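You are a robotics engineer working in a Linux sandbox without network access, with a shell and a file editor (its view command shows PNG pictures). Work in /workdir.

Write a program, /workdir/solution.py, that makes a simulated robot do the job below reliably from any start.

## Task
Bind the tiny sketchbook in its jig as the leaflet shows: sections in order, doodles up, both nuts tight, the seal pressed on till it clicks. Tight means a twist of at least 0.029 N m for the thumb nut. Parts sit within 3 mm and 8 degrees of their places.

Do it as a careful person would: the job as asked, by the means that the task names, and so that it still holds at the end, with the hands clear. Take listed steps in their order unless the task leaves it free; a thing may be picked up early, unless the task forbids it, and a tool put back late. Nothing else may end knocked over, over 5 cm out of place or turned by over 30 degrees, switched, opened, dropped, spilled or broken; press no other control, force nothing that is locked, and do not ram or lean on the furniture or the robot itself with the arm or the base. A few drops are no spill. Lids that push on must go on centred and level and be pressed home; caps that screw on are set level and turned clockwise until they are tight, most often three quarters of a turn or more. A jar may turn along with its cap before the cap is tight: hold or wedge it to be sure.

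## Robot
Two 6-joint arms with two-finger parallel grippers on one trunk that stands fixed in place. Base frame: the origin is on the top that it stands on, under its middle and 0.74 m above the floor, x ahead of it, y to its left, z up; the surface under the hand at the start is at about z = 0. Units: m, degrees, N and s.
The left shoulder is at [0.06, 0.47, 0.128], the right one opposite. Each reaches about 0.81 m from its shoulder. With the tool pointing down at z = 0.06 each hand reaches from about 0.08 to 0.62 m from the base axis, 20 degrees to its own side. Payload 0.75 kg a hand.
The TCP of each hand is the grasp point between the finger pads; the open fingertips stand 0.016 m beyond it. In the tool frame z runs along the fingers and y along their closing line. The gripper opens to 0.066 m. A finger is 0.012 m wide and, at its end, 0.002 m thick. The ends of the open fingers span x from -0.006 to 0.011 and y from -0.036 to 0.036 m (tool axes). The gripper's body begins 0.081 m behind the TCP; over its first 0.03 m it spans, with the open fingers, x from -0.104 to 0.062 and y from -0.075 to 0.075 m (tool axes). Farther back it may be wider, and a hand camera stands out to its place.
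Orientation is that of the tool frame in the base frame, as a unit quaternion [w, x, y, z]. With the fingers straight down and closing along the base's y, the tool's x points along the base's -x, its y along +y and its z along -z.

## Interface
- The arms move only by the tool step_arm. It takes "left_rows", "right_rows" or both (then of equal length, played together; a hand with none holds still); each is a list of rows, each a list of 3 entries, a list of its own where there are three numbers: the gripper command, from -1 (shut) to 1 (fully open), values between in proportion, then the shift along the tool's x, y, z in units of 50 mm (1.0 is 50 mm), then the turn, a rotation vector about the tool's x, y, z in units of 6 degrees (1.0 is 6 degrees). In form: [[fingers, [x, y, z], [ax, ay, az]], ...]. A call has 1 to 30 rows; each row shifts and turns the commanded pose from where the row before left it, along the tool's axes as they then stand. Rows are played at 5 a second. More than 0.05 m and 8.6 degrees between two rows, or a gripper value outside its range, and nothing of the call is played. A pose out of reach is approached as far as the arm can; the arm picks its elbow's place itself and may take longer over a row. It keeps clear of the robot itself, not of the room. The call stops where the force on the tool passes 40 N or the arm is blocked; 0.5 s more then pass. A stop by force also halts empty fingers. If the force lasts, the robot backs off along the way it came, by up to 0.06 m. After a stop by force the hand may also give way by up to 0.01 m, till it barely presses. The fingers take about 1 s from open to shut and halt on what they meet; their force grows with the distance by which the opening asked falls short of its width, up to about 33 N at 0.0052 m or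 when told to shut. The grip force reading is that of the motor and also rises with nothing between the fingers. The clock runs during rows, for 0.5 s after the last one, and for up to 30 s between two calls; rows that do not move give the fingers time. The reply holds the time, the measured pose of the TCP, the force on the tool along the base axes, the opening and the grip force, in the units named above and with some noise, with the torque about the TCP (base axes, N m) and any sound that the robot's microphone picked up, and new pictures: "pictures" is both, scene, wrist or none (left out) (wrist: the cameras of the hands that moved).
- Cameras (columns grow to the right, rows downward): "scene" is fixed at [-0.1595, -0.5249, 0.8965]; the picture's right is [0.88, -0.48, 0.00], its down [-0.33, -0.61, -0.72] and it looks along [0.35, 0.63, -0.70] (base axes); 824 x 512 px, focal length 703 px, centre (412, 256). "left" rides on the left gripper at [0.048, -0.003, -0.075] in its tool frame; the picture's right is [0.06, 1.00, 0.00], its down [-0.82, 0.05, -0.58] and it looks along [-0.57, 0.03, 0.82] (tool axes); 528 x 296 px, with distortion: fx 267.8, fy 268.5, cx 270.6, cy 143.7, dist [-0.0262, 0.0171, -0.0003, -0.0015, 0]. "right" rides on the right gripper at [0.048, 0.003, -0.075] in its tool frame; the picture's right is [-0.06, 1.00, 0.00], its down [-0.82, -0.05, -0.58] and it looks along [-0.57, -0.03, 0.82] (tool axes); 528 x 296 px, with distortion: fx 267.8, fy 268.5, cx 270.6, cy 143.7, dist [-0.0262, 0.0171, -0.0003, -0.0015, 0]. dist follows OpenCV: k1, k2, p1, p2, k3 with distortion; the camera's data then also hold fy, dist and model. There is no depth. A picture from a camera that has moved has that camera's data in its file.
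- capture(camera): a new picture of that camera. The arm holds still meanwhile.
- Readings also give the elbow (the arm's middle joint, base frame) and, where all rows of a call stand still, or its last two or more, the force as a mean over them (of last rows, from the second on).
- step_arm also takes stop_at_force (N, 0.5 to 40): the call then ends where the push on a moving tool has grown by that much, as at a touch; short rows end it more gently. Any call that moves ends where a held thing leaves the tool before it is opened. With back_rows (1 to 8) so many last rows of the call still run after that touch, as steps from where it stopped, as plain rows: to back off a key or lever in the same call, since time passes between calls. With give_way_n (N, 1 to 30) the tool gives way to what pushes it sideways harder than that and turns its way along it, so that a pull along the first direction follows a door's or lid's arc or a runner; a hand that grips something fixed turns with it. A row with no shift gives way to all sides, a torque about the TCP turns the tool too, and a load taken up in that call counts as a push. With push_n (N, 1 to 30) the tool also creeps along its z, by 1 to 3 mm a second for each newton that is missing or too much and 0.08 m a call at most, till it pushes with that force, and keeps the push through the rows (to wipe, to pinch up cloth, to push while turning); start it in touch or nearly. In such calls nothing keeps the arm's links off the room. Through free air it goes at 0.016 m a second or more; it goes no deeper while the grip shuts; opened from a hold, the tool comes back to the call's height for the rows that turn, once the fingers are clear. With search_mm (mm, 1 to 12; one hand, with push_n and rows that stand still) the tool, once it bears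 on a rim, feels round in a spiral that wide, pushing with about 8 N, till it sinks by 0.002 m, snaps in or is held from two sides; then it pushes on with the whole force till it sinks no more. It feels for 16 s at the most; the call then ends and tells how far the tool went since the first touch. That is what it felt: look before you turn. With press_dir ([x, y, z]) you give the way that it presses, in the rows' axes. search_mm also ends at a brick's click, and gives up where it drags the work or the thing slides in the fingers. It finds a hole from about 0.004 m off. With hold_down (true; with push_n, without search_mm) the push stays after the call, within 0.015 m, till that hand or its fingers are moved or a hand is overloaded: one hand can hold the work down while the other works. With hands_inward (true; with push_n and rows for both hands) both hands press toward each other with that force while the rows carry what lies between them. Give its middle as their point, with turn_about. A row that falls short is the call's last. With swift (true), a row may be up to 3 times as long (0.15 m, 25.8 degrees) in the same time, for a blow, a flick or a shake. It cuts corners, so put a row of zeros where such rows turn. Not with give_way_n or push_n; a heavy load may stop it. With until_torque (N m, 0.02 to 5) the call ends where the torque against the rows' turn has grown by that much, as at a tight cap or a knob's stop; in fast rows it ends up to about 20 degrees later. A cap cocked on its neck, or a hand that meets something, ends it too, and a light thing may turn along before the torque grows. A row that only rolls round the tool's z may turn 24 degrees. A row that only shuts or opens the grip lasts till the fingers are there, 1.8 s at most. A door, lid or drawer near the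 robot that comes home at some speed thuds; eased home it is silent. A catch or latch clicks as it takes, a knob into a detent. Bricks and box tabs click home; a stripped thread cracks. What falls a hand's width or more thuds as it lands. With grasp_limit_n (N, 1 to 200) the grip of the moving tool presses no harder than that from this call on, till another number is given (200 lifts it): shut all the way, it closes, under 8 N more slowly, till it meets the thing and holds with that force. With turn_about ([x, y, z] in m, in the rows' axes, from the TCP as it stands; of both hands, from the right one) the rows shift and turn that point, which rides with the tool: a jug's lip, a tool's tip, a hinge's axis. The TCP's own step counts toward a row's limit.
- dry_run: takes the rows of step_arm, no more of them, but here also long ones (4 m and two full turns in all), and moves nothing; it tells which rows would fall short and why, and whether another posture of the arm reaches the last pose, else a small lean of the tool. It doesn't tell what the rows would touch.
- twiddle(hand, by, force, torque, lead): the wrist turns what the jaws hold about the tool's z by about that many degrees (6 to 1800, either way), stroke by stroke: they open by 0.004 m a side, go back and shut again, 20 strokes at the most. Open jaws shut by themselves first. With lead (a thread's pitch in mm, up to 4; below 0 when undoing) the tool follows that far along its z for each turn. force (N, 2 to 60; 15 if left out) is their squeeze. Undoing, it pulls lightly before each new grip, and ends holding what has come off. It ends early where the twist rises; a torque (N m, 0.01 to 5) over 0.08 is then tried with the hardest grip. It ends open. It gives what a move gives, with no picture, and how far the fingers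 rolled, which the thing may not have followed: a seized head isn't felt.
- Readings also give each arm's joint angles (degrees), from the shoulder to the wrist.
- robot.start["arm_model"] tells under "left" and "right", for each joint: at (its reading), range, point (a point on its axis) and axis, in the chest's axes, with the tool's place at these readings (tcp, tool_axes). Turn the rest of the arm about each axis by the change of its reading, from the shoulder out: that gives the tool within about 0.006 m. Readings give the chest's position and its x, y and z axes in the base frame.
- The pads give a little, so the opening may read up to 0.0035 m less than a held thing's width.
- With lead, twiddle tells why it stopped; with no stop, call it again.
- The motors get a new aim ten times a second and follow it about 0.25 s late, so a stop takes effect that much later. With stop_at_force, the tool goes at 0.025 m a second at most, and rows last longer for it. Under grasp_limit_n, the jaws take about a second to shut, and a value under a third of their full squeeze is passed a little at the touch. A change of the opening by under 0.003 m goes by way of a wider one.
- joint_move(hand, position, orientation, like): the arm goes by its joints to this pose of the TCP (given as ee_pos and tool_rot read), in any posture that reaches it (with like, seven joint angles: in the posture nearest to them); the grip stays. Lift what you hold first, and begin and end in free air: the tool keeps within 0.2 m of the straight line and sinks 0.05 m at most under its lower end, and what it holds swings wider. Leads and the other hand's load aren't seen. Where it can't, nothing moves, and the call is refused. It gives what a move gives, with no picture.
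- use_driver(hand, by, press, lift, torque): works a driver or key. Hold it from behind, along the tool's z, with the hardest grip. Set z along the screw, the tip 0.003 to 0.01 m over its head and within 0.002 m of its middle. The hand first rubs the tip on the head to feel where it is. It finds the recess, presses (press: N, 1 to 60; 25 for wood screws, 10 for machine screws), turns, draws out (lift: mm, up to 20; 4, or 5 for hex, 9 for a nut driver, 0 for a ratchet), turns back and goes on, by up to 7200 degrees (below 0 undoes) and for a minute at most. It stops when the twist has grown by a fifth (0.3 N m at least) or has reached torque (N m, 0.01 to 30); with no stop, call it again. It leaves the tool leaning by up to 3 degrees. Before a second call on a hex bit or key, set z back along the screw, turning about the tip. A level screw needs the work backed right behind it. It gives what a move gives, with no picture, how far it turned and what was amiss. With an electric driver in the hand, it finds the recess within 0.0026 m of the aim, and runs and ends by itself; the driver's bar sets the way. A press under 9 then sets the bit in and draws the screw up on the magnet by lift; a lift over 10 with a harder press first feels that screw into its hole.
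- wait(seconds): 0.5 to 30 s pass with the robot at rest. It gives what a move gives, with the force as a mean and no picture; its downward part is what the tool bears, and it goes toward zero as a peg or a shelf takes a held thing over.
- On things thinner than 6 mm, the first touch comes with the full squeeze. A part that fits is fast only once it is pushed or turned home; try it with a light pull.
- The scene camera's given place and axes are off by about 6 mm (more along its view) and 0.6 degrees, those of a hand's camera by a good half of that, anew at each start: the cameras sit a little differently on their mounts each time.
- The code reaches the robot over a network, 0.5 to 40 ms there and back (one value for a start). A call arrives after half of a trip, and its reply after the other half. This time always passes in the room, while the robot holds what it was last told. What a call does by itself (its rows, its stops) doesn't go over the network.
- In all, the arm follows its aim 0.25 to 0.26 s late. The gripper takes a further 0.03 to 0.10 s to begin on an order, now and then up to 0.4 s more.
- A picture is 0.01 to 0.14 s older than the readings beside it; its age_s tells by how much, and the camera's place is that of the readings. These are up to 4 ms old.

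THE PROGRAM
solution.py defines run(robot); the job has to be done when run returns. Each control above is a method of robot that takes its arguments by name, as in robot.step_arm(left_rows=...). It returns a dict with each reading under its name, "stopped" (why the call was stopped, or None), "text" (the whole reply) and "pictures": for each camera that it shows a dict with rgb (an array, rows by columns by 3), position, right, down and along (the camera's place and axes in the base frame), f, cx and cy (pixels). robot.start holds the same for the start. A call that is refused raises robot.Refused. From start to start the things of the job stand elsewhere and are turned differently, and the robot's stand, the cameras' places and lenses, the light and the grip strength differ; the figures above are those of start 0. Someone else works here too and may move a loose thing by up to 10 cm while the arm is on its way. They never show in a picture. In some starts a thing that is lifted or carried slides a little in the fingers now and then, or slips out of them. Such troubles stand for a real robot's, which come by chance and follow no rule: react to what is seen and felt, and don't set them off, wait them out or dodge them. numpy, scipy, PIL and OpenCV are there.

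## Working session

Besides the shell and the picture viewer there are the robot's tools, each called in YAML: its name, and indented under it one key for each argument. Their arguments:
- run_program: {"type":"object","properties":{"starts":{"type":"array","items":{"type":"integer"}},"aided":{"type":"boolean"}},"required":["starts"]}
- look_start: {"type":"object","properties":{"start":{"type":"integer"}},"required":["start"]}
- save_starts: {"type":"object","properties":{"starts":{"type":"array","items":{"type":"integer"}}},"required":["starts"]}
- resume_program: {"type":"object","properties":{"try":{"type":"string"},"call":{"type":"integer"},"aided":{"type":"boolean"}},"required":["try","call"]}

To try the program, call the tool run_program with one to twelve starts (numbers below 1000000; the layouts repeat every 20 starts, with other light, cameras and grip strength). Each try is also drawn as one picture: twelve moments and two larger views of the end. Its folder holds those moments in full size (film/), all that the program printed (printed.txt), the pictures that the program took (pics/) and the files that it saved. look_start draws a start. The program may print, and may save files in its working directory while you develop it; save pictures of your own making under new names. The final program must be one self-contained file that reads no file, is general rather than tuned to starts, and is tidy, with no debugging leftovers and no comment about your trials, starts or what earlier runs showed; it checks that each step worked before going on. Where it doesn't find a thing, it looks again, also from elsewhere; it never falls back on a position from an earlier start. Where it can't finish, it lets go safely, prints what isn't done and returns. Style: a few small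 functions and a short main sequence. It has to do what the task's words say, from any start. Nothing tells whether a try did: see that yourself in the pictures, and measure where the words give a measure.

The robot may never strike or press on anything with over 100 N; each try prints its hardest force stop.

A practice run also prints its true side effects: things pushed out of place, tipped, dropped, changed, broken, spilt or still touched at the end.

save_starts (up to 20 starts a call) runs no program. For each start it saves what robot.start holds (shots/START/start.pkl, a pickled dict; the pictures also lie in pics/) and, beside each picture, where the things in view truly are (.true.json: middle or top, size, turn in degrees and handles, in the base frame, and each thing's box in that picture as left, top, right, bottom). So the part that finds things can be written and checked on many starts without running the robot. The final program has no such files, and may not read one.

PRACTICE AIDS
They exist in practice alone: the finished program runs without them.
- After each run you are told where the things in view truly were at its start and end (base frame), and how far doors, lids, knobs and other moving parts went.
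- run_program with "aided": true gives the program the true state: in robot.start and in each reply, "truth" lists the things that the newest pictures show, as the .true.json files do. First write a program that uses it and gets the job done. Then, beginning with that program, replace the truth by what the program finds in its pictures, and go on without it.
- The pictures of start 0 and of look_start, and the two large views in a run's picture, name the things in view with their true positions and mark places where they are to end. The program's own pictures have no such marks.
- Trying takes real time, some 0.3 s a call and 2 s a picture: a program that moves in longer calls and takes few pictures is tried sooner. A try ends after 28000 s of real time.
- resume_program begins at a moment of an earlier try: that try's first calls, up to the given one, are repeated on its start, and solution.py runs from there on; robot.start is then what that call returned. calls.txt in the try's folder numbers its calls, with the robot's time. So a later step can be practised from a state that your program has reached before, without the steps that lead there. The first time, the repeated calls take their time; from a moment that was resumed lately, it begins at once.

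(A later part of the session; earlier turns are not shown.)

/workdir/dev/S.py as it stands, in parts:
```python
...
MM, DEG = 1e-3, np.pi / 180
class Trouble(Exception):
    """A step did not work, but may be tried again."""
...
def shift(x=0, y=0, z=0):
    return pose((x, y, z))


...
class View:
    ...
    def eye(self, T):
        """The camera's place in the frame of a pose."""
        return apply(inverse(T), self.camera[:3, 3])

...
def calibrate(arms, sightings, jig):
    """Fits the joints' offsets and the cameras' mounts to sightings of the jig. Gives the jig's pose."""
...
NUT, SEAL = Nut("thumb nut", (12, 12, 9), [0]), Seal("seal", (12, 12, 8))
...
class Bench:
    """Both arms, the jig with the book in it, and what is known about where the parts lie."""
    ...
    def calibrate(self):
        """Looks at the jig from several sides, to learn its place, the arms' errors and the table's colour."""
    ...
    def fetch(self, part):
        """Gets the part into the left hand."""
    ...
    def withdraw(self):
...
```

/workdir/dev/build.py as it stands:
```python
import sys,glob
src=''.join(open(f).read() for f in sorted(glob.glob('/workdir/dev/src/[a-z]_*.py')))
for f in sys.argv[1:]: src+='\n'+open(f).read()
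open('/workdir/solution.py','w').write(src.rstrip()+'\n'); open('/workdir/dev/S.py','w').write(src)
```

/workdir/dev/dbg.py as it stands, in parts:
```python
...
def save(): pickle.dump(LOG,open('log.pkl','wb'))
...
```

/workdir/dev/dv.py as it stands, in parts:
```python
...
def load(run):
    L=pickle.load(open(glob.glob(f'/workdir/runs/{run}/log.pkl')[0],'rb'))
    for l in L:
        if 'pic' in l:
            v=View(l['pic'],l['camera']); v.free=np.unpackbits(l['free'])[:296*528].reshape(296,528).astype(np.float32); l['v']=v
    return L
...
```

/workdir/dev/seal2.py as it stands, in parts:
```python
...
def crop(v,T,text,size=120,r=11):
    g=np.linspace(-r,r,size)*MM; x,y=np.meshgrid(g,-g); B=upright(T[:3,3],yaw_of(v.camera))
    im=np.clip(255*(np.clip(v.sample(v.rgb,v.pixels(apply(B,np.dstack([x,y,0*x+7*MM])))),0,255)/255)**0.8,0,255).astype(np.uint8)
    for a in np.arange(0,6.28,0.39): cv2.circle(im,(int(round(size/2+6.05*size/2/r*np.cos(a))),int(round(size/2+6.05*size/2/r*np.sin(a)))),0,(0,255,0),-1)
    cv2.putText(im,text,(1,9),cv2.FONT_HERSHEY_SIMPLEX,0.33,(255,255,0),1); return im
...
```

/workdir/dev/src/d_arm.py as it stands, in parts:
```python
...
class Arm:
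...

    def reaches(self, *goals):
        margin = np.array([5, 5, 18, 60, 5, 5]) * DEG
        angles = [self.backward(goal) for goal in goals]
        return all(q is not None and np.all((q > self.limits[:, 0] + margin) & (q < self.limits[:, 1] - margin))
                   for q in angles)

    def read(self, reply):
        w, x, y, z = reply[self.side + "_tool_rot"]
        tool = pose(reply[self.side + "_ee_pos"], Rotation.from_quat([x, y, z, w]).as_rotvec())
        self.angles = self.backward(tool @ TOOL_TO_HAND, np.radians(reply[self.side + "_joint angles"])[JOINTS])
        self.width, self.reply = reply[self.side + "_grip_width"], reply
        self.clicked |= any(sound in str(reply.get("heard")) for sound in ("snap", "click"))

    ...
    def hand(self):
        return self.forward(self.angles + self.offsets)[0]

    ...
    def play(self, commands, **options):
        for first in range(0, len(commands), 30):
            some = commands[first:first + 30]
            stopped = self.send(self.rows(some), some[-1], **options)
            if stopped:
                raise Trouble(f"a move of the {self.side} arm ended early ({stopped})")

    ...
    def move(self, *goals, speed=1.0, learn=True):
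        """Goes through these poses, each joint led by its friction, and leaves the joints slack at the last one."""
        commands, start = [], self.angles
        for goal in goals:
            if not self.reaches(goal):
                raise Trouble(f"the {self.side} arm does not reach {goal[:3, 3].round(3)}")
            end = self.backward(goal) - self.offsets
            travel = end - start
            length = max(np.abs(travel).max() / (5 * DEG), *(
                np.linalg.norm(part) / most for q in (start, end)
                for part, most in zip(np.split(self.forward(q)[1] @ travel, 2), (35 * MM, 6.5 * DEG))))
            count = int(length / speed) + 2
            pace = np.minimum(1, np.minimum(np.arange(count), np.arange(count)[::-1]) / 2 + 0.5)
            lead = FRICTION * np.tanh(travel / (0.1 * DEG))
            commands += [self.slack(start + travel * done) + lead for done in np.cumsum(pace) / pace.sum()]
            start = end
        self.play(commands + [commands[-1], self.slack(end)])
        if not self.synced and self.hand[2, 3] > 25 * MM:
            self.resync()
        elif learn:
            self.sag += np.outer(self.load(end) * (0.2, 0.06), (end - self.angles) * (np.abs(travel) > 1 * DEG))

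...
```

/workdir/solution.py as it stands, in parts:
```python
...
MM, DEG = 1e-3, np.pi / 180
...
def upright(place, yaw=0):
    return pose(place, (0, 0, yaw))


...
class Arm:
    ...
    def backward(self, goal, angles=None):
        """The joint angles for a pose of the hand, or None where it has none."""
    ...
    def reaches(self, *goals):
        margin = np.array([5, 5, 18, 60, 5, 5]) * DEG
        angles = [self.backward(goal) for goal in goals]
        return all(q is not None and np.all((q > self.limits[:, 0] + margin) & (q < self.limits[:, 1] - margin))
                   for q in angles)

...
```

run_program:
  starts: [152,153,154,155,156,157,158,159,160,161,162,163]

```text
start 152: the program ran to its end; ended at 1316 s after 778 calls; force stops 0; side effects: none; picture: runs/038_start152/film.png
truly, at the start (base frame, m): back cover middle [0.24, 0.279, 0.019], turned -171.0 degrees; page section middle [0.365, 0.352, 0.016], turned -85.0 degrees; page section middle [0.247, -0.241, 0.016], turned -90.0 degrees; page section middle [0.274, 0.422, 0.016], turned -85.0 degrees; page section middle [0.246, -0.163, 0.016], turned -90.0 degrees; page section middle [0.372, 0.274, 0.016], turned -85.0 degrees; page section middle [0.285, 0.266, 0.016], turned -83.0 degrees; page section middle [0.246, -0.085, 0.016], turned -90.0 degrees; front cover middle [0.33, -0.085, 0.018], turned -90.0 degrees; spine strip middle [0.331, -0.241, 0.017], turned -90.0 degrees; thumb nut middle [0.402, -0.103, 0.017], turned -90.0 degrees; thumb nut middle [0.402, -0.163, 0.017], turned -90.0 degrees; round seal middle [0.403, -0.223, 0.016], turned -90.0 degrees; binding jig middle [0.31, 0.1, 0.02], turned -90.0 degrees; binding parts board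 middle [0.32, -0.163, 0.008], turned -90.0 degrees; binding parts board middle [0.355, 0.351, 0.008], turned -85.0 degrees
truly, at the end (base frame, m): back cover middle [0.31, 0.1, 0.049], turned -90.0 degrees; page section middle [0.31, 0.1, 0.039], turned -91.0 degrees; page section middle [0.31, 0.1, 0.04], turned -91.0 degrees; page section middle [0.31, 0.1, 0.042], turned -91.0 degrees; page section middle [0.31, 0.1, 0.044], turned -91.0 degrees; front cover middle [0.31, 0.1, 0.053], turned -91.0 degrees; spine strip middle [0.31, 0.116, 0.053], turned -91.0 degrees; thumb nut middle [0.326, 0.116, 0.059], turned 84.0 degrees; thumb nut middle [0.294, 0.116, 0.059], turned 44.0 degrees; round seal middle [0.309, 0.092, 0.056], turned 88.0 degrees; binding jig middle [0.31, 0.1, 0.02], turned -90.0 degrees; binding parts board middle [0.32, -0.163, 0.008], turned -90.0 degrees; binding parts board middle [0.355, 0.351, 0.008], turned -85.0 degrees; yellow t-shirt middle [0.311, -0.479, 0.037], its own corners (two of the hem, then the upper outer ends) [[0.23, -0.434, 0.002], [0.398, -0.409, 0.012], [0.376, -0.464, 0.001], [0.276, -0.479, 0.001]], the middle of its top edge [0.398, -0.539, 0.006], 19% lying open; binding leaflet middle [0.609, 0.053, 0.133], turned -88.0 degrees
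grey section: the fingers closed on something else or on nothing

start 153: the program ran to its end; ended at 1458 s after 817 calls; force stops 0; side effects: none; picture: runs/038_start153/film.png
truly, at the start (base frame, m): back cover middle [0.204, 0.151, 0.013], turned -56.0 degrees; page section middle [0.367, 0.355, 0.016], turned -88.0 degrees; page section middle [0.267, -0.214, 0.016], turned -89.0 degrees; page section middle [0.281, 0.431, 0.016], turned -88.0 degrees; page section middle [0.265, -0.136, 0.016], turned -89.0 degrees; page section middle [0.369, 0.277, 0.016], turned -88.0 degrees; page section middle [0.285, 0.275, 0.016], turned -88.0 degrees; page section middle [0.264, -0.058, 0.016], turned -89.0 degrees; front cover middle [0.348, -0.056, 0.018], turned -89.0 degrees; spine strip middle [0.351, -0.212, 0.017], turned -89.0 degrees; thumb nut middle [0.42, -0.072, 0.017], turned -89.0 degrees; thumb nut middle [0.421, -0.132, 0.017], turned -89.0 degrees; round seal middle [0.423, -0.192, 0.016], turned -89.0 degrees; binding parts board middle [0.339, -0.134, 0.008], turned -89.0 degrees; binding jig middle [0.31, 0.1, 0.02], turned -90.0 degrees; binding parts board middle [0.357, 0.355, 0.008], turned -88.0 degrees
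truly, at the end (base frame, m): back cover middle [0.313, 0.105, 0.049], turned -93.0 degrees; page section middle [0.313, 0.105, 0.039], turned -94.0 degrees; page section middle [0.313, 0.105, 0.04], turned -94.0 degrees; page section middle [0.312, 0.106, 0.042], turned -94.0 degrees; page section middle [0.313, 0.105, 0.044], turned -94.0 degrees; page section middle [0.313, 0.105, 0.045], turned -94.0 degrees; front cover middle [0.313, 0.105, 0.053], turned -94.0 degrees; spine strip middle [0.314, 0.122, 0.053], turned 86.0 degrees; thumb nut middle [0.33, 0.121, 0.059], turned 2.0 degrees; thumb nut middle [0.298, 0.123, 0.059], turned -4.0 degrees; round seal middle [0.312, 0.097, 0.056], turned 75.0 degrees; binding jig middle [0.313, 0.106, 0.02], turned -93.0 degrees; binding parts board middle [0.326, -0.099, 0.008], turned -99.0 degrees; binding parts board middle [0.357, 0.355, 0.008], turned -88.0 degrees; binding leaflet middle [0.604, 0.098, 0.133], turned -88.0 degrees; yellow t-shirt middle [0.311, -0.479, 0.037], its own corners (two of the hem, then the upper outer ends) [[0.23, -0.434, 0.002], [0.398, -0.41, 0.012], [0.376, -0.464, 0.001], [0.276, -0.48, 0.001]], the middle of its top edge [0.398, -0.539, 0.006], 19% lying open
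yellow section: a move of the right arm ended early (stopped in row 13 (right hand): the held thing left the tool; the commanded pose is now the measured one)
yellow section: the fingers closed on something else or on nothing
yellow section: the fingers closed on something else or on nothing
yellow section: the fingers closed on something else or on nothing
yellow section: the fingers closed on something else or on nothing
yellow section: the fingers closed on something else or on nothing
yellow section: a move of the right arm ended early (stopped in row 4 (right hand): the held thing left the tool; the commanded pose is now the measured one)

start 154: the program ran to its end; ended at 1202 s after 737 calls; force stops 0; side effects: none; picture: runs/038_start154/film.png
truly, at the start (base frame, m): back cover middle [0.308, 0.446, 0.025], turned -147.0 degrees; page section middle [0.348, 0.425, 0.021], turned -86.0 degrees; page section middle [0.275, -0.157, 0.016], turned -90.0 degrees; page section middle [0.258, 0.495, 0.016], turned -85.0 degrees; page section middle [0.276, -0.079, 0.016], turned -90.0 degrees; page section middle [0.355, 0.346, 0.016], turned -85.0 degrees; page section middle [0.272, 0.339, 0.016], turned -85.0 degrees; page section middle [0.277, -0.001, 0.016], turned -90.0 degrees; front cover middle [0.361, -0.002, 0.018], turned -90.0 degrees; spine strip middle [0.359, -0.158, 0.017], turned -90.0 degrees; thumb nut middle [0.432, -0.021, 0.017], turned -90.0 degrees; thumb nut middle [0.432, -0.081, 0.017], turned -90.0 degrees; round seal middle [0.431, -0.141, 0.016], turned -90.0 degrees; yellow t-shirt middle [0.311, -0.429, 0.037], its own corners (two of the hem, then the upper outer ends) [[0.23, -0.384, 0.002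], [0.398, -0.36, 0.012], [0.376, -0.414, 0.001], [0.276, -0.43, 0.001]], the middle of its top edge [0.398, -0.489, 0.006], 19% lying open; binding parts board middle [0.339, 0.423, 0.008], turned -85.0 degrees; binding leaflet middle [0.616, 0.237, 0.133], turned -92.0 degrees
truly, at the end (base frame, m): back cover middle [0.311, 0.149, 0.049], turned -90.0 degrees; page section middle [0.311, 0.15, 0.039], turned -90.0 degrees; page section middle [0.311, 0.15, 0.04], turned -90.0 degrees; page section middle [0.311, 0.15, 0.042], turned -90.0 degrees; page section middle [0.31, 0.15, 0.044], turned -90.0 degrees; page section middle [0.311, 0.15, 0.045], turned -90.0 degrees; front cover middle [0.311, 0.15, 0.053], turned -90.0 degrees; spine strip middle [0.311, 0.167, 0.053], turned -90.0 degrees; thumb nut middle [0.327, 0.166, 0.059], turned 27.0 degrees; thumb nut middle [0.295, 0.166, 0.059], turned 53.0 degrees; round seal middle [0.311, 0.142, 0.056], turned 89.0 degrees; binding jig middle [0.31, 0.15, 0.02], turned -90.0 degrees; binding parts board middle [0.35, -0.08, 0.008], turned -90.0 degrees; yellow t-shirt middle [0.311, -0.429, 0.037], its own corners (two of the hem, then the upper outer ends) [[0.23, -0.384, 0.002], [0.398, -0.36, 0.012], [0.376, -0.414, 0.001], [0.276, -0.43, 0.001]], the middle of its top edge [0.398, -0.489, 0.006], 19% lying open; binding parts board middle [0.339, 0.423, 0.008], turned -85.0 degrees; binding leaflet middle [0.616, 0.237, 0.133], turned -92.0 degrees

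start 155: the program ran to its end; ended at 1193 s after 731 calls; force stops 0; side effects: none; picture: runs/038_start155/film.png
truly, at the start (base frame, m): back cover middle [0.232, 0.405, 0.022], turned -16.0 degrees; page section middle [0.355, 0.424, 0.016], turned -94.0 degrees; page section middle [0.267, -0.172, 0.016], turned -86.0 degrees; page section middle [0.277, 0.508, 0.016], turned -94.0 degrees; page section middle [0.261, -0.094, 0.016], turned -86.0 degrees; page section middle [0.349, 0.346, 0.016], turned -94.0 degrees; page section middle [0.266, 0.352, 0.016], turned -93.0 degrees; page section middle [0.256, -0.016, 0.016], turned -86.0 degrees; front cover middle [0.34, -0.01, 0.018], turned -86.0 degrees; spine strip middle [0.351, -0.166, 0.017], turned -86.0 degrees; thumb nut middle [0.413, -0.023, 0.017], turned -86.0 degrees; thumb nut middle [0.417, -0.083, 0.017], turned -86.0 degrees; round seal middle [0.421, -0.143, 0.016], turned -86.0 degrees; yellow t-shirt middle [0.311, -0.429, 0.037], its own corners (two of the hem, then the upper outer ends) [[0.23, -0.384, 0.002], [0.398, -0.36, 0.012], [0.376, -0.414, 0.001], [0.276, -0.43, 0.001]], the middle of its top edge [0.398, -0.489, 0.006], 19% lying open; binding parts board middle [0.345, 0.425, 0.008], turned -94.0 degrees; binding jig middle [0.31, 0.15, 0.02], turned -90.0 degrees
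truly, at the end (base frame, m): back cover middle [0.311, 0.149, 0.049], turned -90.0 degrees; page section middle [0.311, 0.15, 0.039], turned -90.0 degrees; page section middle [0.311, 0.15, 0.04], turned -90.0 degrees; page section middle [0.311, 0.15, 0.042], turned -90.0 degrees; page section middle [0.311, 0.15, 0.044], turned -90.0 degrees; page section middle [0.31, 0.15, 0.045], turned -90.0 degrees; front cover middle [0.311, 0.15, 0.053], turned -90.0 degrees; spine strip middle [0.311, 0.166, 0.053], turned -90.0 degrees; thumb nut middle [0.327, 0.166, 0.059], turned 48.0 degrees; thumb nut middle [0.295, 0.166, 0.059], turned 25.0 degrees; round seal middle [0.311, 0.142, 0.056], turned 92.0 degrees; binding jig middle [0.31, 0.15, 0.02], turned -90.0 degrees; binding parts board middle [0.335, -0.089, 0.008], turned -86.0 degrees; yellow t-shirt middle [0.311, -0.429, 0.037], its own corners (two of the hem, then the upper outer ends) [[0.23, -0.384, 0.002], [0.398, -0.36, 0.012], [0.376, -0.414, 0.001], [0.276, -0.43, 0.001]], the middle of its top edge [0.398, -0.489, 0.006], 19% lying open; binding leaflet middle [0.593, 0.097, 0.133], turned -90.0 degrees; binding parts board middle [0.345, 0.425, 0.008], turned -94.0 degrees

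start 156: the program ran to its end; ended at 1195 s after 682 calls; force stops 0; side effects: none; picture: runs/038_start156/film.png
truly, at the start (base frame, m): back cover middle [0.383, 0.408, 0.025], turned -8.0 degrees; page section middle [0.347, 0.408, 0.02], turned -97.0 degrees; page section middle [0.263, -0.148, 0.016], turned -96.0 degrees; page section middle [0.271, 0.495, 0.016], turned -97.0 degrees; page section middle [0.271, -0.07, 0.016], turned -96.0 degrees; page section middle [0.337, 0.331, 0.016], turned -97.0 degrees; page section middle [0.253, 0.34, 0.016], turned -97.0 degrees; page section middle [0.279, 0.007, 0.016], turned -96.0 degrees; front cover middle [0.362, -0.001, 0.018], turned -96.0 degrees; spine strip middle [0.347, -0.156, 0.017], turned -96.0 degrees; thumb nut middle [0.432, -0.026, 0.017], turned -96.0 degrees; thumb nut middle [0.426, -0.086, 0.017], turned -96.0 degrees; round seal middle [0.42, -0.146, 0.016], turned -96.0 degrees; yellow t-shirt middle [0.311, -0.429, 0.037], its own corners (two of the hem, then the upper outer ends) [[0.23, -0.384, 0.002], [0.398, -0.36, 0.012], [0.376, -0.414, 0.001], [0.276, -0.43, 0.001]], the middle of its top edge [0.398, -0.489, 0.006], 19% lying open; binding parts board middle [0.336, 0.409, 0.008], turned -97.0 degrees; binding jig middle [0.31, 0.15, 0.02], turned -90.0 degrees
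truly, at the end (base frame, m): back cover middle [0.311, 0.149, 0.049], turned -90.0 degrees; page section middle [0.31, 0.149, 0.039], turned -91.0 degrees; page section middle [0.31, 0.15, 0.04], turned -91.0 degrees; page section middle [0.31, 0.149, 0.042], turned -91.0 degrees; page section middle [0.31, 0.149, 0.044], turned -91.0 degrees; page section middle [0.311, 0.149, 0.045], turned -91.0 degrees; front cover middle [0.31, 0.149, 0.053], turned -91.0 degrees; spine strip middle [0.311, 0.166, 0.053], turned 89.0 degrees; thumb nut middle [0.295, 0.166, 0.059], turned 3.0 degrees; thumb nut middle [0.327, 0.166, 0.059], turned 2.0 degrees; round seal middle [0.31, 0.141, 0.056], turned 83.0 degrees; binding jig middle [0.31, 0.15, 0.02], turned -90.0 degrees; binding parts board middle [0.344, -0.078, 0.008], turned -96.0 degrees; yellow t-shirt middle [0.311, -0.429, 0.037], its own corners (two of the hem, then the upper outer ends) [[0.23, -0.384, 0.002], [0.398, -0.36, 0.012], [0.376, -0.414, 0.001], [0.276, -0.43, 0.001]], the middle of its top edge [0.398, -0.489, 0.006], 19% lying open; binding leaflet middle [0.591, 0.195, 0.133], turned -89.0 degrees; binding parts board middle [0.336, 0.409, 0.008], turned -97.0 degrees
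pink section: a move of the left arm ended early (stopped in row 12 (left hand): the held thing left the tool; the commanded pose is now the measured one)
pink section: a move of the left arm ended early (stopped in row 6 (left hand): the held thing left the tool; the commanded pose is now the measured one)

start 157: the program ran to its end; ended at 1196 s after 724 calls; force stops 0; side effects: none; picture: runs/038_start157/film.png
truly, at the start (base frame, m): back cover middle [0.234, 0.262, 0.026], turned -92.0 degrees; page section middle [0.351, 0.363, 0.016], turned -90.0 degrees; page section middle [0.3, -0.256, 0.016], turned -81.0 degrees; page section middle [0.267, 0.441, 0.016], turned -90.0 degrees; page section middle [0.288, -0.179, 0.016], turned -81.0 degrees; page section middle [0.352, 0.285, 0.016], turned -90.0 degrees; page section middle [0.267, 0.285, 0.021], turned -90.0 degrees; page section middle [0.275, -0.101, 0.016], turned -81.0 degrees; front cover middle [0.358, -0.088, 0.018], turned -81.0 degrees; spine strip middle [0.383, -0.243, 0.017], turned -81.0 degrees; thumb nut middle [0.432, -0.095, 0.017], turned -81.0 degrees; thumb nut middle [0.442, -0.154, 0.017], turned -81.0 degrees; round seal middle [0.451, -0.214, 0.016], turned -81.0 degrees; binding jig middle [0.31, 0.1, 0.02], turned -90.0 degrees; binding parts board middle [0.361, -0.167, 0.008], turned -81.0 degrees; binding parts board middle [0.341, 0.363, 0.008], turned -90.0 degrees
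truly, at the end (base frame, m): back cover middle [0.31, 0.1, 0.049], turned -90.0 degrees; page section middle [0.31, 0.1, 0.039], turned -89.0 degrees; page section middle [0.311, 0.1, 0.04], turned -89.0 degrees; page section middle [0.31, 0.1, 0.042], turned -91.0 degrees; page section middle [0.31, 0.1, 0.044], turned -91.0 degrees; front cover middle [0.31, 0.1, 0.053], turned -90.0 degrees; spine strip middle [0.31, 0.116, 0.053], turned -90.0 degrees; thumb nut middle [0.326, 0.116, 0.059], turned 89.0 degrees; thumb nut middle [0.294, 0.116, 0.059], turned 48.0 degrees; round seal middle [0.31, 0.092, 0.056], turned 100.0 degrees; binding jig middle [0.31, 0.1, 0.02], turned -90.0 degrees; binding parts board middle [0.361, -0.167, 0.008], turned -81.0 degrees; yellow t-shirt middle [0.311, -0.479, 0.037], its own corners (two of the hem, then the upper outer ends) [[0.23, -0.434, 0.002], [0.398, -0.409, 0.012], [0.376, -0.464, 0.001], [0.276, -0.479, 0.001]], the middle of its top edge [0.398, -0.539, 0.006], 19% lying open; binding parts board middle [0.341, 0.363, 0.008], turned -90.0 degrees; binding leaflet middle [0.62, 0.1, 0.133], turned -90.0 degrees

start 158: the program ran to its end; ended at 1105 s after 644 calls; force stops 0; side effects: none; picture: runs/038_start158/film.png
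truly, at the start (base frame, m): back cover middle [0.378, 0.444, 0.019], turned 164.0 degrees; page section middle [0.32, 0.482, 0.016], turned -87.0 degrees; page section middle [0.246, -0.186, 0.016], turned -80.0 degrees; page section middle [0.231, 0.555, 0.016], turned -87.0 degrees; page section middle [0.233, -0.109, 0.016], turned -80.0 degrees; page section middle [0.324, 0.404, 0.016], turned -87.0 degrees; page section middle [0.24, 0.399, 0.016], turned -87.0 degrees; page section middle [0.22, -0.032, 0.016], turned -80.0 degrees; front cover middle [0.303, -0.018, 0.018], turned -80.0 degrees; spine strip middle [0.329, -0.172, 0.017], turned -80.0 degrees; thumb nut middle [0.377, -0.024, 0.017], turned -80.0 degrees; thumb nut middle [0.387, -0.083, 0.017], turned -80.0 degrees; round seal middle [0.397, -0.143, 0.016], turned -80.0 degrees; yellow t-shirt middle [0.261, -0.379, 0.037], its own corners (two of the hem, then the upper outer ends) [[0.18, -0.334, 0.002], [0.348, -0.31, 0.012], [0.326, -0.364, 0.001], [0.226, -0.38, 0.001]], the middle of its top edge [0.348, -0.439, 0.006], 19% lying open; binding parts board middle [0.31, 0.481, 0.008], turned -87.0 degrees; binding jig middle [0.26, 0.2, 0.02], turned -90.0 degrees
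truly, at the end (base frame, m): back cover middle [0.26, 0.199, 0.049], turned -90.0 degrees; page section middle [0.26, 0.2, 0.039], turned -90.0 degrees; page section middle [0.26, 0.2, 0.04], turned -90.0 degrees; page section middle [0.26, 0.2, 0.042], turned -90.0 degrees; page section middle [0.26, 0.2, 0.044], turned -90.0 degrees; page section middle [0.261, 0.2, 0.045], turned -90.0 degrees; front cover middle [0.26, 0.199, 0.053], turned -91.0 degrees; spine strip middle [0.26, 0.216, 0.053], turned -91.0 degrees; thumb nut middle [0.244, 0.216, 0.059], turned 65.0 degrees; thumb nut middle [0.276, 0.216, 0.059], turned 39.0 degrees; round seal middle [0.259, 0.191, 0.056], turned 99.0 degrees; binding jig middle [0.26, 0.2, 0.02], turned -90.0 degrees; binding parts board middle [0.306, -0.097, 0.008], turned -80.0 degrees; yellow t-shirt middle [0.261, -0.379, 0.037], its own corners (two of the hem, then the upper outer ends) [[0.18, -0.334, 0.002], [0.348, -0.31, 0.012], [0.326, -0.364, 0.001], [0.226, -0.38, 0.001]], the middle of its top edge [0.348, -0.439, 0.006], 19% lying open; binding leaflet middle [0.569, 0.205, 0.133], turned -91.0 degrees; binding parts board middle [0.31, 0.481, 0.008], turned -87.0 degrees

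start 159: the program ran to its end; ended at 1287 s after 787 calls; force stops 0; side effects: none; picture: runs/038_start159/film.png
truly, at the start (base frame, m): back cover middle [0.214, 0.231, 0.013], turned 87.0 degrees; page section middle [0.361, 0.405, 0.016], turned -93.0 degrees; page section middle [0.27, -0.159, 0.016], turned -88.0 degrees; page section middle [0.281, 0.487, 0.016], turned -93.0 degrees; page section middle [0.268, -0.081, 0.016], turned -88.0 degrees; page section middle [0.357, 0.327, 0.016], turned -93.0 degrees; page section middle [0.273, 0.331, 0.016], turned -93.0 degrees; page section middle [0.266, -0.003, 0.016], turned -88.0 degrees; front cover middle [0.35, 0.0, 0.018], turned -88.0 degrees; spine strip middle [0.354, -0.156, 0.017], turned -88.0 degrees; thumb nut middle [0.422, -0.016, 0.017], turned -88.0 degrees; thumb nut middle [0.424, -0.076, 0.017], turned -88.0 degrees; round seal middle [0.426, -0.136, 0.016], turned -88.0 degrees; yellow t-shirt middle [0.311, -0.429, 0.037], its own corners (two of the hem, then the upper outer ends) [[0.23, -0.384, 0.002], [0.398, -0.36, 0.012], [0.376, -0.414, 0.001], [0.276, -0.43, 0.001]], the middle of its top edge [0.398, -0.489, 0.006], 19% lying open; binding parts board middle [0.351, 0.405, 0.008], turned -93.0 degrees; binding jig middle [0.31, 0.15, 0.02], turned -90.0 degrees
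truly, at the end (base frame, m): back cover middle [0.31, 0.15, 0.049], turned -90.0 degrees; page section middle [0.309, 0.15, 0.039], turned -91.0 degrees; page section middle [0.31, 0.15, 0.04], turned -91.0 degrees; page section middle [0.309, 0.15, 0.042], turned -91.0 degrees; page section middle [0.31, 0.15, 0.044], turned -91.0 degrees; page section middle [0.31, 0.15, 0.045], turned -91.0 degrees; front cover middle [0.309, 0.15, 0.053], turned -91.0 degrees; spine strip middle [0.31, 0.167, 0.053], turned -91.0 degrees; thumb nut middle [0.326, 0.166, 0.059], turned 7.0 degrees; thumb nut middle [0.294, 0.166, 0.059], turned -5.0 degrees; round seal middle [0.309, 0.142, 0.056], turned 61.0 degrees; binding jig middle [0.31, 0.15, 0.02], turned -90.0 degrees; binding parts board middle [0.342, -0.079, 0.008], turned -88.0 degrees; yellow t-shirt middle [0.311, -0.429, 0.037], its own corners (two of the hem, then the upper outer ends) [[0.23, -0.384, 0.002], [0.398, -0.36, 0.012], [0.376, -0.414, 0.001], [0.276, -0.43, 0.001]], the middle of its top edge [0.398, -0.489, 0.006], 19% lying open; binding parts board middle [0.351, 0.405, 0.008], turned -93.0 degrees; binding leaflet middle [0.606, 0.17, 0.133], turned -91.0 degrees
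thumb nut: the fingers closed on something else or on nothing

start 160: the program ran to its end; ended at 643 s after 386 calls; force stops 0; side effects: none; picture: runs/038_start160/film.png
truly, at the start (base frame, m): back cover middle [0.174, 0.239, 0.013], turned -176.0 degrees; page section middle [0.355, 0.429, 0.016], turned -86.0 degrees; page section middle [0.247, -0.146, 0.016], turned -95.0 degrees; page section middle [0.266, 0.501, 0.016], turned -86.0 degrees; page section middle [0.253, -0.068, 0.016], turned -95.0 degrees; page section middle [0.361, 0.351, 0.016], turned -86.0 degrees; page section middle [0.277, 0.345, 0.016], turned -86.0 degrees; page section middle [0.259, 0.01, 0.016], turned -95.0 degrees; front cover middle [0.343, 0.003, 0.018], turned -95.0 degrees; spine strip middle [0.331, -0.152, 0.017], turned -95.0 degrees; thumb nut middle [0.413, -0.021, 0.017], turned -95.0 degrees; thumb nut middle [0.409, -0.08, 0.017], turned -95.0 degrees; round seal middle [0.404, -0.14, 0.016], turned -95.0 degrees; yellow t-shirt middle [0.311, -0.379, 0.037], its own corners (two of the hem, then the upper outer ends) [[0.23, -0.334, 0.002], [0.398, -0.31, 0.012], [0.376, -0.364, 0.001], [0.276, -0.38, 0.001]], the middle of its top edge [0.398, -0.439, 0.006], 19% lying open; binding parts board middle [0.345, 0.428, 0.008], turned -86.0 degrees; binding jig middle [0.31, 0.2, 0.02], turned -90.0 degrees
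truly, at the end (base frame, m): back cover middle [0.31, 0.2, 0.049], turned -90.0 degrees; page section middle [0.309, 0.201, 0.04], turned -89.0 degrees; page section middle [0.31, 0.201, 0.042], turned -89.0 degrees; page section middle [0.31, 0.201, 0.044], turned -89.0 degrees; front cover middle [0.31, 0.201, 0.052], turned -90.0 degrees; spine strip middle [0.31, 0.216, 0.053], turned 90.0 degrees; thumb nut middle [0.413, -0.021, 0.017], turned -95.0 degrees; thumb nut middle [0.162, 0.08, 0.005], turned 84.0 degrees; round seal middle [0.404, -0.14, 0.016], turned -95.0 degrees; binding parts board middle [0.345, 0.428, 0.008], turned -86.0 degrees; binding jig middle [0.31, 0.2, 0.02], turned -90.0 degrees; binding parts board middle [0.327, -0.074, 0.008], turned -95.0 degrees; binding leaflet middle [0.62, 0.204, 0.133], turned -92.0 degrees
thumb nut: the right arm does not reach [0.165 0.078 0.027]
thumb nut: the right arm does not reach [0.165 0.079 0.026]
thumb nut: the right arm does not reach [0.165 0.079 0.027]
thumb nut: the right arm does not reach [0.165 0.079 0.027]
thumb nut: the right arm does not reach [0.165 0.079 0.027]
thumb nut: the right arm does not reach [0.165 0.079 0.028]
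thumb nut: the right arm does not reach [0.165 0.079 0.027]
thumb nut: the right arm does not reach [0.165 0.079 0.027]
Stopped, since the thumb nut could not be put in. Not bound in: thumb nut, thumb nut, seal.
While clearing away: the right arm does not reach [0.165 0.079 0.028]

start 161: the program ran to its end; ended at 1196 s after 718 calls; force stops 0; side effects: none; picture: runs/038_start161/film.png
truly, at the start (base frame, m): back cover middle [0.412, 0.209, 0.013], turned -142.0 degrees; page section middle [0.372, 0.389, 0.016], turned -88.0 degrees; page section middle [0.281, -0.206, 0.016], turned -90.0 degrees; page section middle [0.286, 0.464, 0.016], turned -88.0 degrees; page section middle [0.28, -0.128, 0.016], turned -90.0 degrees; page section middle [0.374, 0.311, 0.016], turned -88.0 degrees; page section middle [0.29, 0.308, 0.016], turned -88.0 degrees; page section middle [0.28, -0.05, 0.016], turned -90.0 degrees; front cover middle [0.364, -0.049, 0.018], turned -90.0 degrees; spine strip middle [0.365, -0.205, 0.017], turned -90.0 degrees; thumb nut middle [0.436, -0.067, 0.017], turned -90.0 degrees; thumb nut middle [0.436, -0.127, 0.017], turned -90.0 degrees; binding parts board middle [0.354, -0.127, 0.008], turned -90.0 degrees; binding jig middle [0.31, 0.15, 0.02], turned -90.0 degrees; binding parts board middle [0.362, 0.388, 0.008], turned -88.0 degrees; binding leaflet middle [0.627, 0.116, 0.133], turned -90.0 degrees
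truly, at the end (base frame, m): back cover middle [0.311, 0.149, 0.049], turned -90.0 degrees; page section middle [0.31, 0.15, 0.039], turned -91.0 degrees; page section middle [0.31, 0.15, 0.04], turned -91.0 degrees; page section middle [0.31, 0.15, 0.042], turned -91.0 degrees; page section middle [0.31, 0.15, 0.044], turned -91.0 degrees; page section middle [0.311, 0.15, 0.045], turned -91.0 degrees; front cover middle [0.31, 0.149, 0.053], turned -91.0 degrees; spine strip middle [0.311, 0.166, 0.053], turned -91.0 degrees; thumb nut middle [0.327, 0.166, 0.059], turned 27.0 degrees; thumb nut middle [0.295, 0.166, 0.059], turned -1.0 degrees; round seal middle [0.31, 0.141, 0.056], turned 89.0 degrees; binding jig middle [0.31, 0.15, 0.02], turned -90.0 degrees; binding parts board middle [0.354, -0.127, 0.008], turned -90.0 degrees; yellow t-shirt middle [0.311, -0.429, 0.037], its own corners (two of the hem, then the upper outer ends) [[0.23, -0.384, 0.002], [0.398, -0.36, 0.012], [0.376, -0.414, 0.001], [0.276, -0.43, 0.001]], the middle of its top edge [0.398, -0.489, 0.006], 19% lying open; binding parts board middle [0.362, 0.388, 0.008], turned -88.0 degrees; binding leaflet middle [0.627, 0.116, 0.133], turned -90.0 degrees
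yellow section: a move of the left arm ended early (stopped in row 5 (left hand): the held thing left the tool; the commanded pose is now the measured one)

start 162: the program ran to its end; ended at 1218 s after 764 calls; force stops 0; side effects: none; picture: runs/038_start162/film.png
truly, at the start (base frame, m): back cover middle [0.203, 0.403, 0.017], turned -41.0 degrees; page section middle [0.348, 0.421, 0.016], turned -96.0 degrees; page section middle [0.286, -0.164, 0.016], turned -88.0 degrees; page section middle [0.273, 0.507, 0.016], turned -96.0 degrees; page section middle [0.283, -0.086, 0.016], turned -88.0 degrees; page section middle [0.34, 0.343, 0.016], turned -96.0 degrees; page section middle [0.256, 0.352, 0.016], turned -96.0 degrees; page section middle [0.28, -0.008, 0.016], turned -88.0 degrees; front cover middle [0.364, -0.005, 0.018], turned -88.0 degrees; spine strip middle [0.37, -0.161, 0.017], turned -88.0 degrees; thumb nut middle [0.436, -0.02, 0.017], turned -88.0 degrees; thumb nut middle [0.439, -0.08, 0.017], turned -88.0 degrees; round seal middle [0.441, -0.14, 0.016], turned -88.0 degrees; binding parts board middle [0.357, -0.083, 0.008], turned -88.0 degrees; binding jig middle [0.31, 0.15, 0.02], turned -90.0 degrees; binding parts board middle [0.338, 0.422, 0.008], turned -96.0 degrees
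truly, at the end (base frame, m): back cover middle [0.311, 0.15, 0.049], turned -90.0 degrees; page section middle [0.311, 0.151, 0.039], turned -91.0 degrees; page section middle [0.31, 0.151, 0.04], turned -91.0 degrees; page section middle [0.311, 0.151, 0.042], turned -91.0 degrees; page section middle [0.31, 0.151, 0.044], turned -91.0 degrees; page section middle [0.311, 0.151, 0.045], turned -91.0 degrees; front cover middle [0.311, 0.151, 0.053], turned -90.0 degrees; spine strip middle [0.311, 0.167, 0.053], turned -92.0 degrees; thumb nut middle [0.327, 0.167, 0.059], turned 30.0 degrees; thumb nut middle [0.295, 0.167, 0.059], turned 9.0 degrees; round seal middle [0.311, 0.143, 0.056], turned 55.0 degrees; binding jig middle [0.31, 0.15, 0.02], turned -90.0 degrees; binding parts board middle [0.357, -0.083, 0.008], turned -88.0 degrees; yellow t-shirt middle [0.311, -0.429, 0.037], its own corners (two of the hem, then the upper outer ends) [[0.23, -0.384, 0.002], [0.398, -0.359, 0.012], [0.376, -0.414, 0.001], [0.276, -0.429, 0.001]], the middle of its top edge [0.398, -0.489, 0.006], 19% lying open; binding parts board middle [0.338, 0.422, 0.008], turned -96.0 degrees; binding leaflet middle [0.623, 0.168, 0.133], turned -89.0 degrees

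start 163: the program ran to its end; ended at 1139 s after 652 calls; force stops 0; side effects: none; picture: runs/038_start163/film.png
truly, at the start (base frame, m): back cover middle [0.266, 0.486, 0.03], turned 136.0 degrees; page section middle [0.373, 0.417, 0.016], turned -80.0 degrees; page section middle [0.255, -0.168, 0.016], turned -94.0 degrees; page section middle [0.277, 0.48, 0.016], turned -80.0 degrees; page section middle [0.26, -0.09, 0.016], turned -94.0 degrees; page section middle [0.386, 0.34, 0.016], turned -80.0 degrees; page section middle [0.303, 0.326, 0.016], turned -80.0 degrees; page section middle [0.266, -0.013, 0.016], turned -94.0 degrees; front cover middle [0.349, -0.018, 0.018], turned -94.0 degrees; spine strip middle [0.339, -0.174, 0.017], turned -94.0 degrees; thumb nut middle [0.42, -0.041, 0.017], turned -94.0 degrees; thumb nut middle [0.416, -0.101, 0.017], turned -94.0 degrees; round seal middle [0.412, -0.161, 0.016], turned -94.0 degrees; yellow t-shirt middle [0.311, -0.429, 0.037], its own corners (two of the hem, then the upper outer ends) [[0.23, -0.384, 0.002], [0.398, -0.36, 0.012], [0.376, -0.414, 0.001], [0.276, -0.43, 0.001]], the middle of its top edge [0.398, -0.489, 0.006], 19% lying open; binding parts board middle [0.363, 0.415, 0.008], turned -80.0 degrees; binding jig middle [0.31, 0.15, 0.02], turned -90.0 degrees
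truly, at the end (base frame, m): back cover middle [0.31, 0.149, 0.049], turned -90.0 degrees; page section middle [0.31, 0.15, 0.039], turned -91.0 degrees; page section middle [0.31, 0.15, 0.04], turned -91.0 degrees; page section middle [0.31, 0.15, 0.042], turned -90.0 degrees; page section middle [0.31, 0.15, 0.045], turned -91.0 degrees; front cover middle [0.311, 0.15, 0.053], turned -90.0 degrees; spine strip middle [0.311, 0.166, 0.053], turned 90.0 degrees; thumb nut middle [0.326, 0.166, 0.059], turned 47.0 degrees; thumb nut middle [0.294, 0.166, 0.059], turned 5.0 degrees; round seal middle [0.311, 0.142, 0.056], turned 83.0 degrees; binding jig middle [0.31, 0.15, 0.02], turned -90.0 degrees; binding parts board middle [0.334, -0.095, 0.008], turned -94.0 degrees; yellow t-shirt middle [0.311, -0.429, 0.037], its own corners (two of the hem, then the upper outer ends) [[0.23, -0.384, 0.002], [0.398, -0.36, 0.012], [0.376, -0.414, 0.001], [0.276, -0.43, 0.001]], the middle of its top edge [0.398, -0.489, 0.006], 19% lying open; binding parts board middle [0.363, 0.415, 0.008], turned -80.0 degrees; binding leaflet middle [0.625, 0.123, 0.133], turned -91.0 degrees
```

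```bash
cd /workdir/runs; for s in 152 153 154 155 156 157 158 159 160 161 162 163; do echo $s $(stat -c '%w %y' 038_start$s/solution.py 038_start$s/pics/000_left.png 038_start$s/film.png | cut -c12-19,48-56 | tr '\n' '|'); done; cd /workdir/dev; python - <<'E'
from dv import *
from PIL import Image, ImageDraw
D=pickle.load(open('/workdir/runs/037_start150/cal.pkl','rb')); a=Arm.__new__(Arm); a.__dict__.update(D['right'])
print('limits',np.degrees(a.limits).round(1).tolist())
for yaw in (-1,0,1,45):
    print(yaw,np.degrees(a.backward(upright((0.165,0.079,0.027),yaw*DEG))).round(1),a.reaches(upright((0.165,0.079,0.027),yaw*DEG)))
W=Image.new('RGB',(400*4,300*3))
for i,s in enumerate(range(152,164)):
    n=sorted(glob.glob(f'/workdir/runs/038_start{s}/pics/*_left.png'),key=lambda f:int(f.split('/')[-1].split('_')[0]))[-1]
    im=Image.open(n).convert('RGB').crop((164,0,364,150)).resize((400,300),Image.BICUBIC).point(lambda v:255*(v/255)**0.75)
    ImageDraw.Draw(im).text((4,4),str(s),fill=(255,255,0)); W.paste(im,(400*(i%4),300*(i//4)))
W.save('/workdir/tmp/a.png')
E
```

```text
152 05:35:2905:35:29.|05:35:3000:00:00.|06:18:2600:00:00.|
153 05:35:5505:35:55.|05:35:5500:00:00.|06:21:4900:00:00.|
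154 05:35:5305:35:53.|05:35:5300:00:00.|06:16:2400:00:00.|
155 05:35:0605:35:06.|05:35:0600:00:00.|06:18:0400:00:00.|
156 05:35:2705:35:27.|05:35:2800:00:00.|06:15:3200:00:00.|
157 05:35:5405:35:54.|05:35:5500:00:00.|06:20:4600:00:00.|
158 05:35:5505:35:55.|05:35:5500:00:00.|06:15:1100:00:00.|
159 05:35:0505:35:05.|05:35:0600:00:00.|06:20:0200:00:00.|
160 05:35:0705:35:07.|05:35:0700:00:00.|05:52:2900:00:00.|
161 05:35:0505:35:05.|05:35:0600:00:00.|06:18:3700:00:00.|
162 05:35:3105:35:31.|05:35:3100:00:00.|06:16:3600:00:00.|
163 05:35:2805:35:28.|05:35:2900:00:00.|06:14:0400:00:00.|
limits [[-175.0, 175.0], [-104.0, 70.0], [2.0, 178.0], [-175.0, 175.0], [-105.0, 126.0], [-175.0, 175.0]]
-1 [ 79.2  47.7  50.6   0.   81.7 170.1] False
0 [ 79.2  47.7  50.6   0.   81.7 169.1] True
1 [ 79.2  47.7  50.6   0.   81.7 168.1] True
45 [ 79.2  47.7  50.6   0.   81.7 124.1] True
```

View /workdir/tmp/a.png

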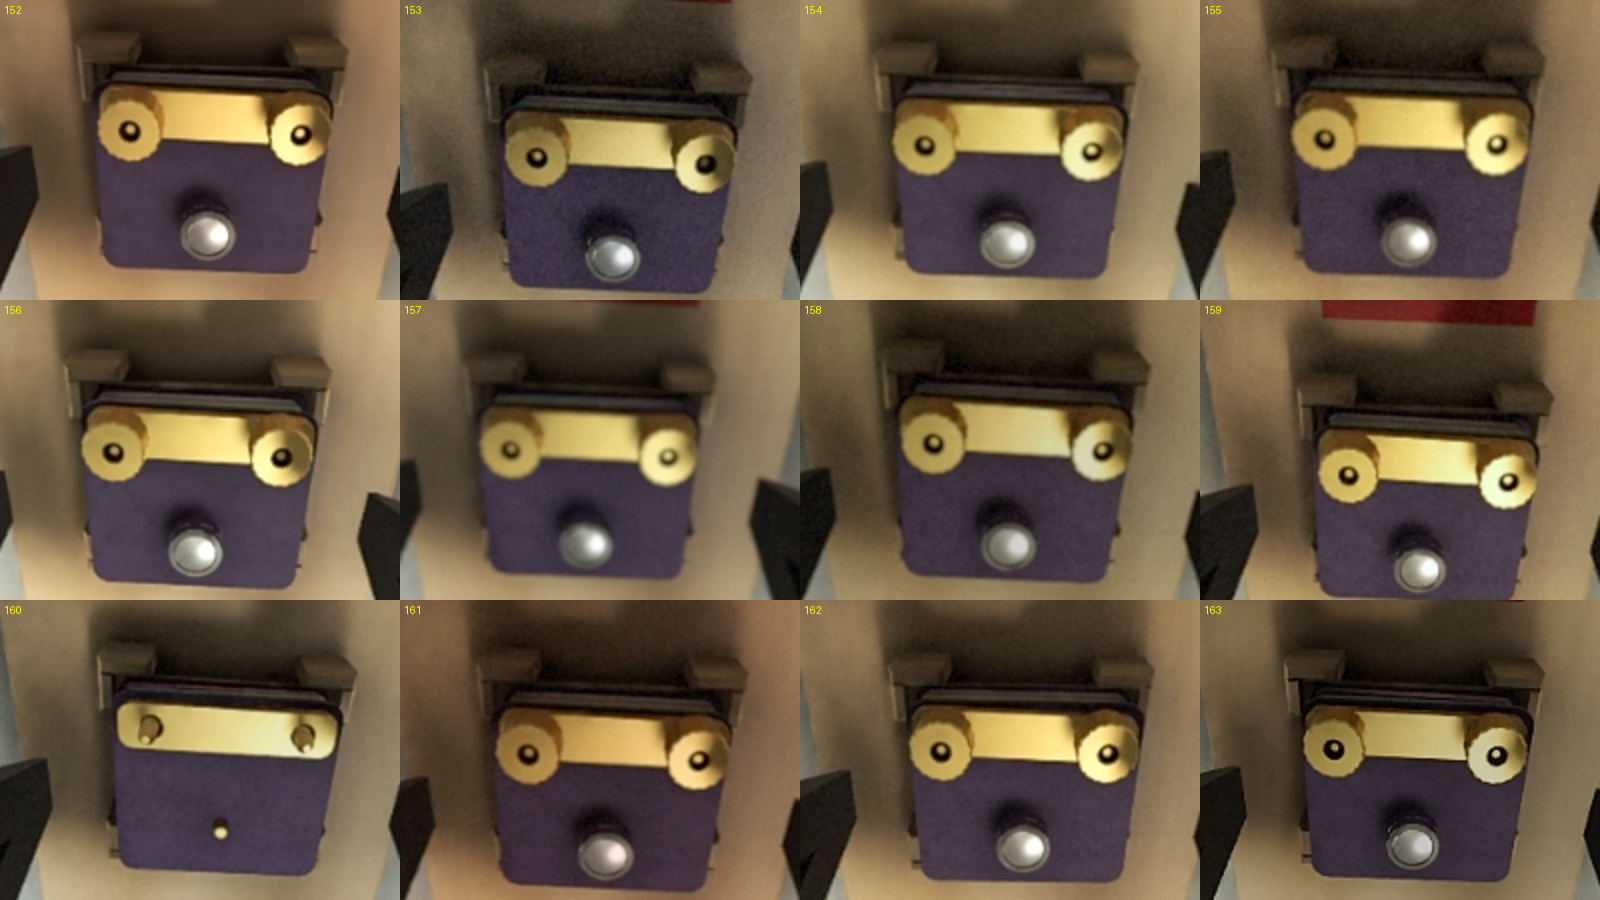

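```bash
cd /workdir/dev; python - <<'E'
p='src/d_arm.py'; s=open(p).read()
old='''    def reaches(self, *goals):
        margin = np.array([5, 5, 18, 60, 5, 5]) * DEG
'''
new='''    def reaches(self, *goals, spare=1.0):
        """Whether the joints keep off their stops. Plans ask for more to spare than the moves that carry them out."""
        margin = spare * np.array([5, 5, 18, 60, 5, 5]) * DEG
'''
assert old in s; s=s.replace(old,new)
old='''            if not self.reaches(goal):
                raise Trouble(f"the {self.side} arm does not reach'''
new='''            if not self.reaches(goal, spare=0.5):
                raise Trouble(f"the {self.side} arm does not reach'''
assert old in s; s=s.replace(old,new); open(p,'w').write(s)
E
cat > short2.py <<'E'
whole = run
def run(robot):
    if "truth" not in robot.start:
        return whole(robot)
    b = Bench(robot); b.calibrate(); plain = b.let_go
    def let_go(arm, *a):
        if arm is b.right:
            true = lambda: (arm.angles + arm.offsets)[5] / DEG
            print("wrist as set down", true())
            for _ in range(3):
                if true() < 170.6: arm.play([arm.aim + np.eye(6)[5] * (171.2 - true()) * DEG] * 2)
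            print("wrist forced to", true(), "old check passes:", arm.reaches(shift(z=25 * MM) @ arm.hand))
        plain(arm, *a)
        print(arm.side, "lifted to", arm.hand[:3, 3].round(3))
    b.let_go = let_go
    b.fetch(NUT); print("left holds the nut, width", b.left.width); b.withdraw()
E
python build.py short2.py
```

```text
(no output)
```

run_program:
  starts: [160]
  aided: true

```text
start 160: the program ran to its end; ended at 196 s after 122 calls; force stops 0; side effects: none; picture: runs/039_start160/film.png
truly, at the start (base frame, m): back cover middle [0.174, 0.239, 0.013], turned -176.0 degrees; page section middle [0.355, 0.429, 0.016], turned -86.0 degrees; page section middle [0.247, -0.146, 0.016], turned -95.0 degrees; page section middle [0.266, 0.501, 0.016], turned -86.0 degrees; page section middle [0.253, -0.068, 0.016], turned -95.0 degrees; page section middle [0.361, 0.351, 0.016], turned -86.0 degrees; page section middle [0.277, 0.345, 0.016], turned -86.0 degrees; page section middle [0.259, 0.01, 0.016], turned -95.0 degrees; front cover middle [0.343, 0.003, 0.018], turned -95.0 degrees; spine strip middle [0.331, -0.152, 0.017], turned -95.0 degrees; thumb nut middle [0.413, -0.021, 0.017], turned -95.0 degrees; thumb nut middle [0.409, -0.08, 0.017], turned -95.0 degrees; round seal middle [0.404, -0.14, 0.016], turned -95.0 degrees; yellow t-shirt middle [0.311, -0.379, 0.037], its own corners (two of the hem, then the upper outer ends) [[0.23, -0.334, 0.002], [0.398, -0.31, 0.012], [0.376, -0.364, 0.001], [0.276, -0.38, 0.001]], the middle of its top edge [0.398, -0.439, 0.006], 19% lying open; binding parts board middle [0.345, 0.428, 0.008], turned -86.0 degrees; binding jig middle [0.31, 0.2, 0.02],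 turned -90.0 degrees
truly, at the end (base frame, m): back cover middle [0.174, 0.239, 0.013], turned -176.0 degrees; page section middle [0.355, 0.429, 0.016], turned -86.0 degrees; page section middle [0.247, -0.146, 0.016], turned -95.0 degrees; page section middle [0.266, 0.501, 0.016], turned -86.0 degrees; page section middle [0.253, -0.068, 0.016], turned -95.0 degrees; page section middle [0.259, 0.01, 0.016], turned -95.0 degrees; front cover middle [0.343, 0.003, 0.018], turned -95.0 degrees; spine strip middle [0.331, -0.152, 0.017], turned -95.0 degrees; thumb nut middle [0.163, 0.079, 0.005], turned 81.0 degrees; yellow t-shirt middle [0.311, -0.379, 0.037], its own corners (two of the hem, then the upper outer ends) [[0.23, -0.334, 0.002], [0.398, -0.31, 0.012], [0.376, -0.364, 0.001], [0.276, -0.38, 0.001]], the middle of its top edge [0.398, -0.439, 0.006], 19% lying open; binding parts board middle [0.327, -0.074, 0.008], turned -95.0 degrees; binding jig middle [0.31, 0.2, 0.02], turned -90.0 degrees; binding parts board middle [0.345, 0.428, 0.008], turned -86.0 degrees
wrist as set down 168.95450061584972
wrist forced to 171.1540641746116 old check passes: False
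right lifted to [0.165 0.074 0.019]
left holds the nut, width 0.0113
left lifted to [0.166 0.079 0.027]
```

```bash
cd /workdir/dev; python build.py; cp -r src src_bak13; diff final_solution2.py ../solution.py; awk 'length>120' ../solution.py | wc -l; grep -c "pickle\|open(\|truth" ../solution.py; cd /workdir; python -c "import solution; print(solution.run)"; tail -12 solution.py; python - <<'E'
import glob,json,numpy as np
from PIL import Image, ImageDraw
S=list(range(152,164)); W=Image.new('RGB',(130*12,120*len(S)))
for r,s in enumerate(S):
    fs=sorted(glob.glob(f'/workdir/runs/038_start{s}/pics/*_left.png'),key=lambda f:int(f.split('/')[-1].split('_')[0]))
    P=np.array([json.load(open(f[:-3]+'json'))['position'] for f in fs])
    keep=[f for f,p in zip(fs,P) if np.linalg.norm((p-P[-1])[:2])<0.012 and abs(p[2]-P[-1][2])<0.0035]
    for c,f in enumerate(keep[:12]):
        im=Image.open(f).convert('RGB').crop((195,5,360,157)).resize((130,120),Image.LANCZOS).point(lambda v:255*(v/255)**0.75)
        ImageDraw.Draw(im).text((2,2),f"{s}/{f.split('/')[-1][:3]}",fill=(255,255,0)); W.paste(im,(130*c,120*r))
W.save('/workdir/tmp/a.png')
E
```

```text
290,291c290,292
<     def reaches(self, *goals):
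<         margin = np.array([5, 5, 18, 60, 5, 5]) * DEG
---
>     def reaches(self, *goals, spare=1.0):
>         """Whether the joints keep off their stops. Plans ask for more to spare than the moves that carry them out."""
>         margin = spare * np.array([5, 5, 18, 60, 5, 5]) * DEG
380c381
<             if not self.reaches(goal):
---
>             if not self.reaches(goal, spare=0.5):
0
0
<function run at 0x7f5fdba86520>
def run(robot):
    bench = Bench(robot)
    steps = [(BACK, lay_cover), *[(page, thread) for page in PAGES], (FRONT, thread), (STRIP, thread),
             (NUT, screw), (NUT, screw), (SEAL, press)]
    try:
        bench.calibrate()
        while steps:
            install(bench, *steps[0])
            steps.pop(0)
    except (Trouble, Lost, robot.Refused) as reason:
        print(f"Stopped, since {reason}. Not bound in: {', '.join(part.name for part, _ in steps)}.")
    bench.withdraw()
```

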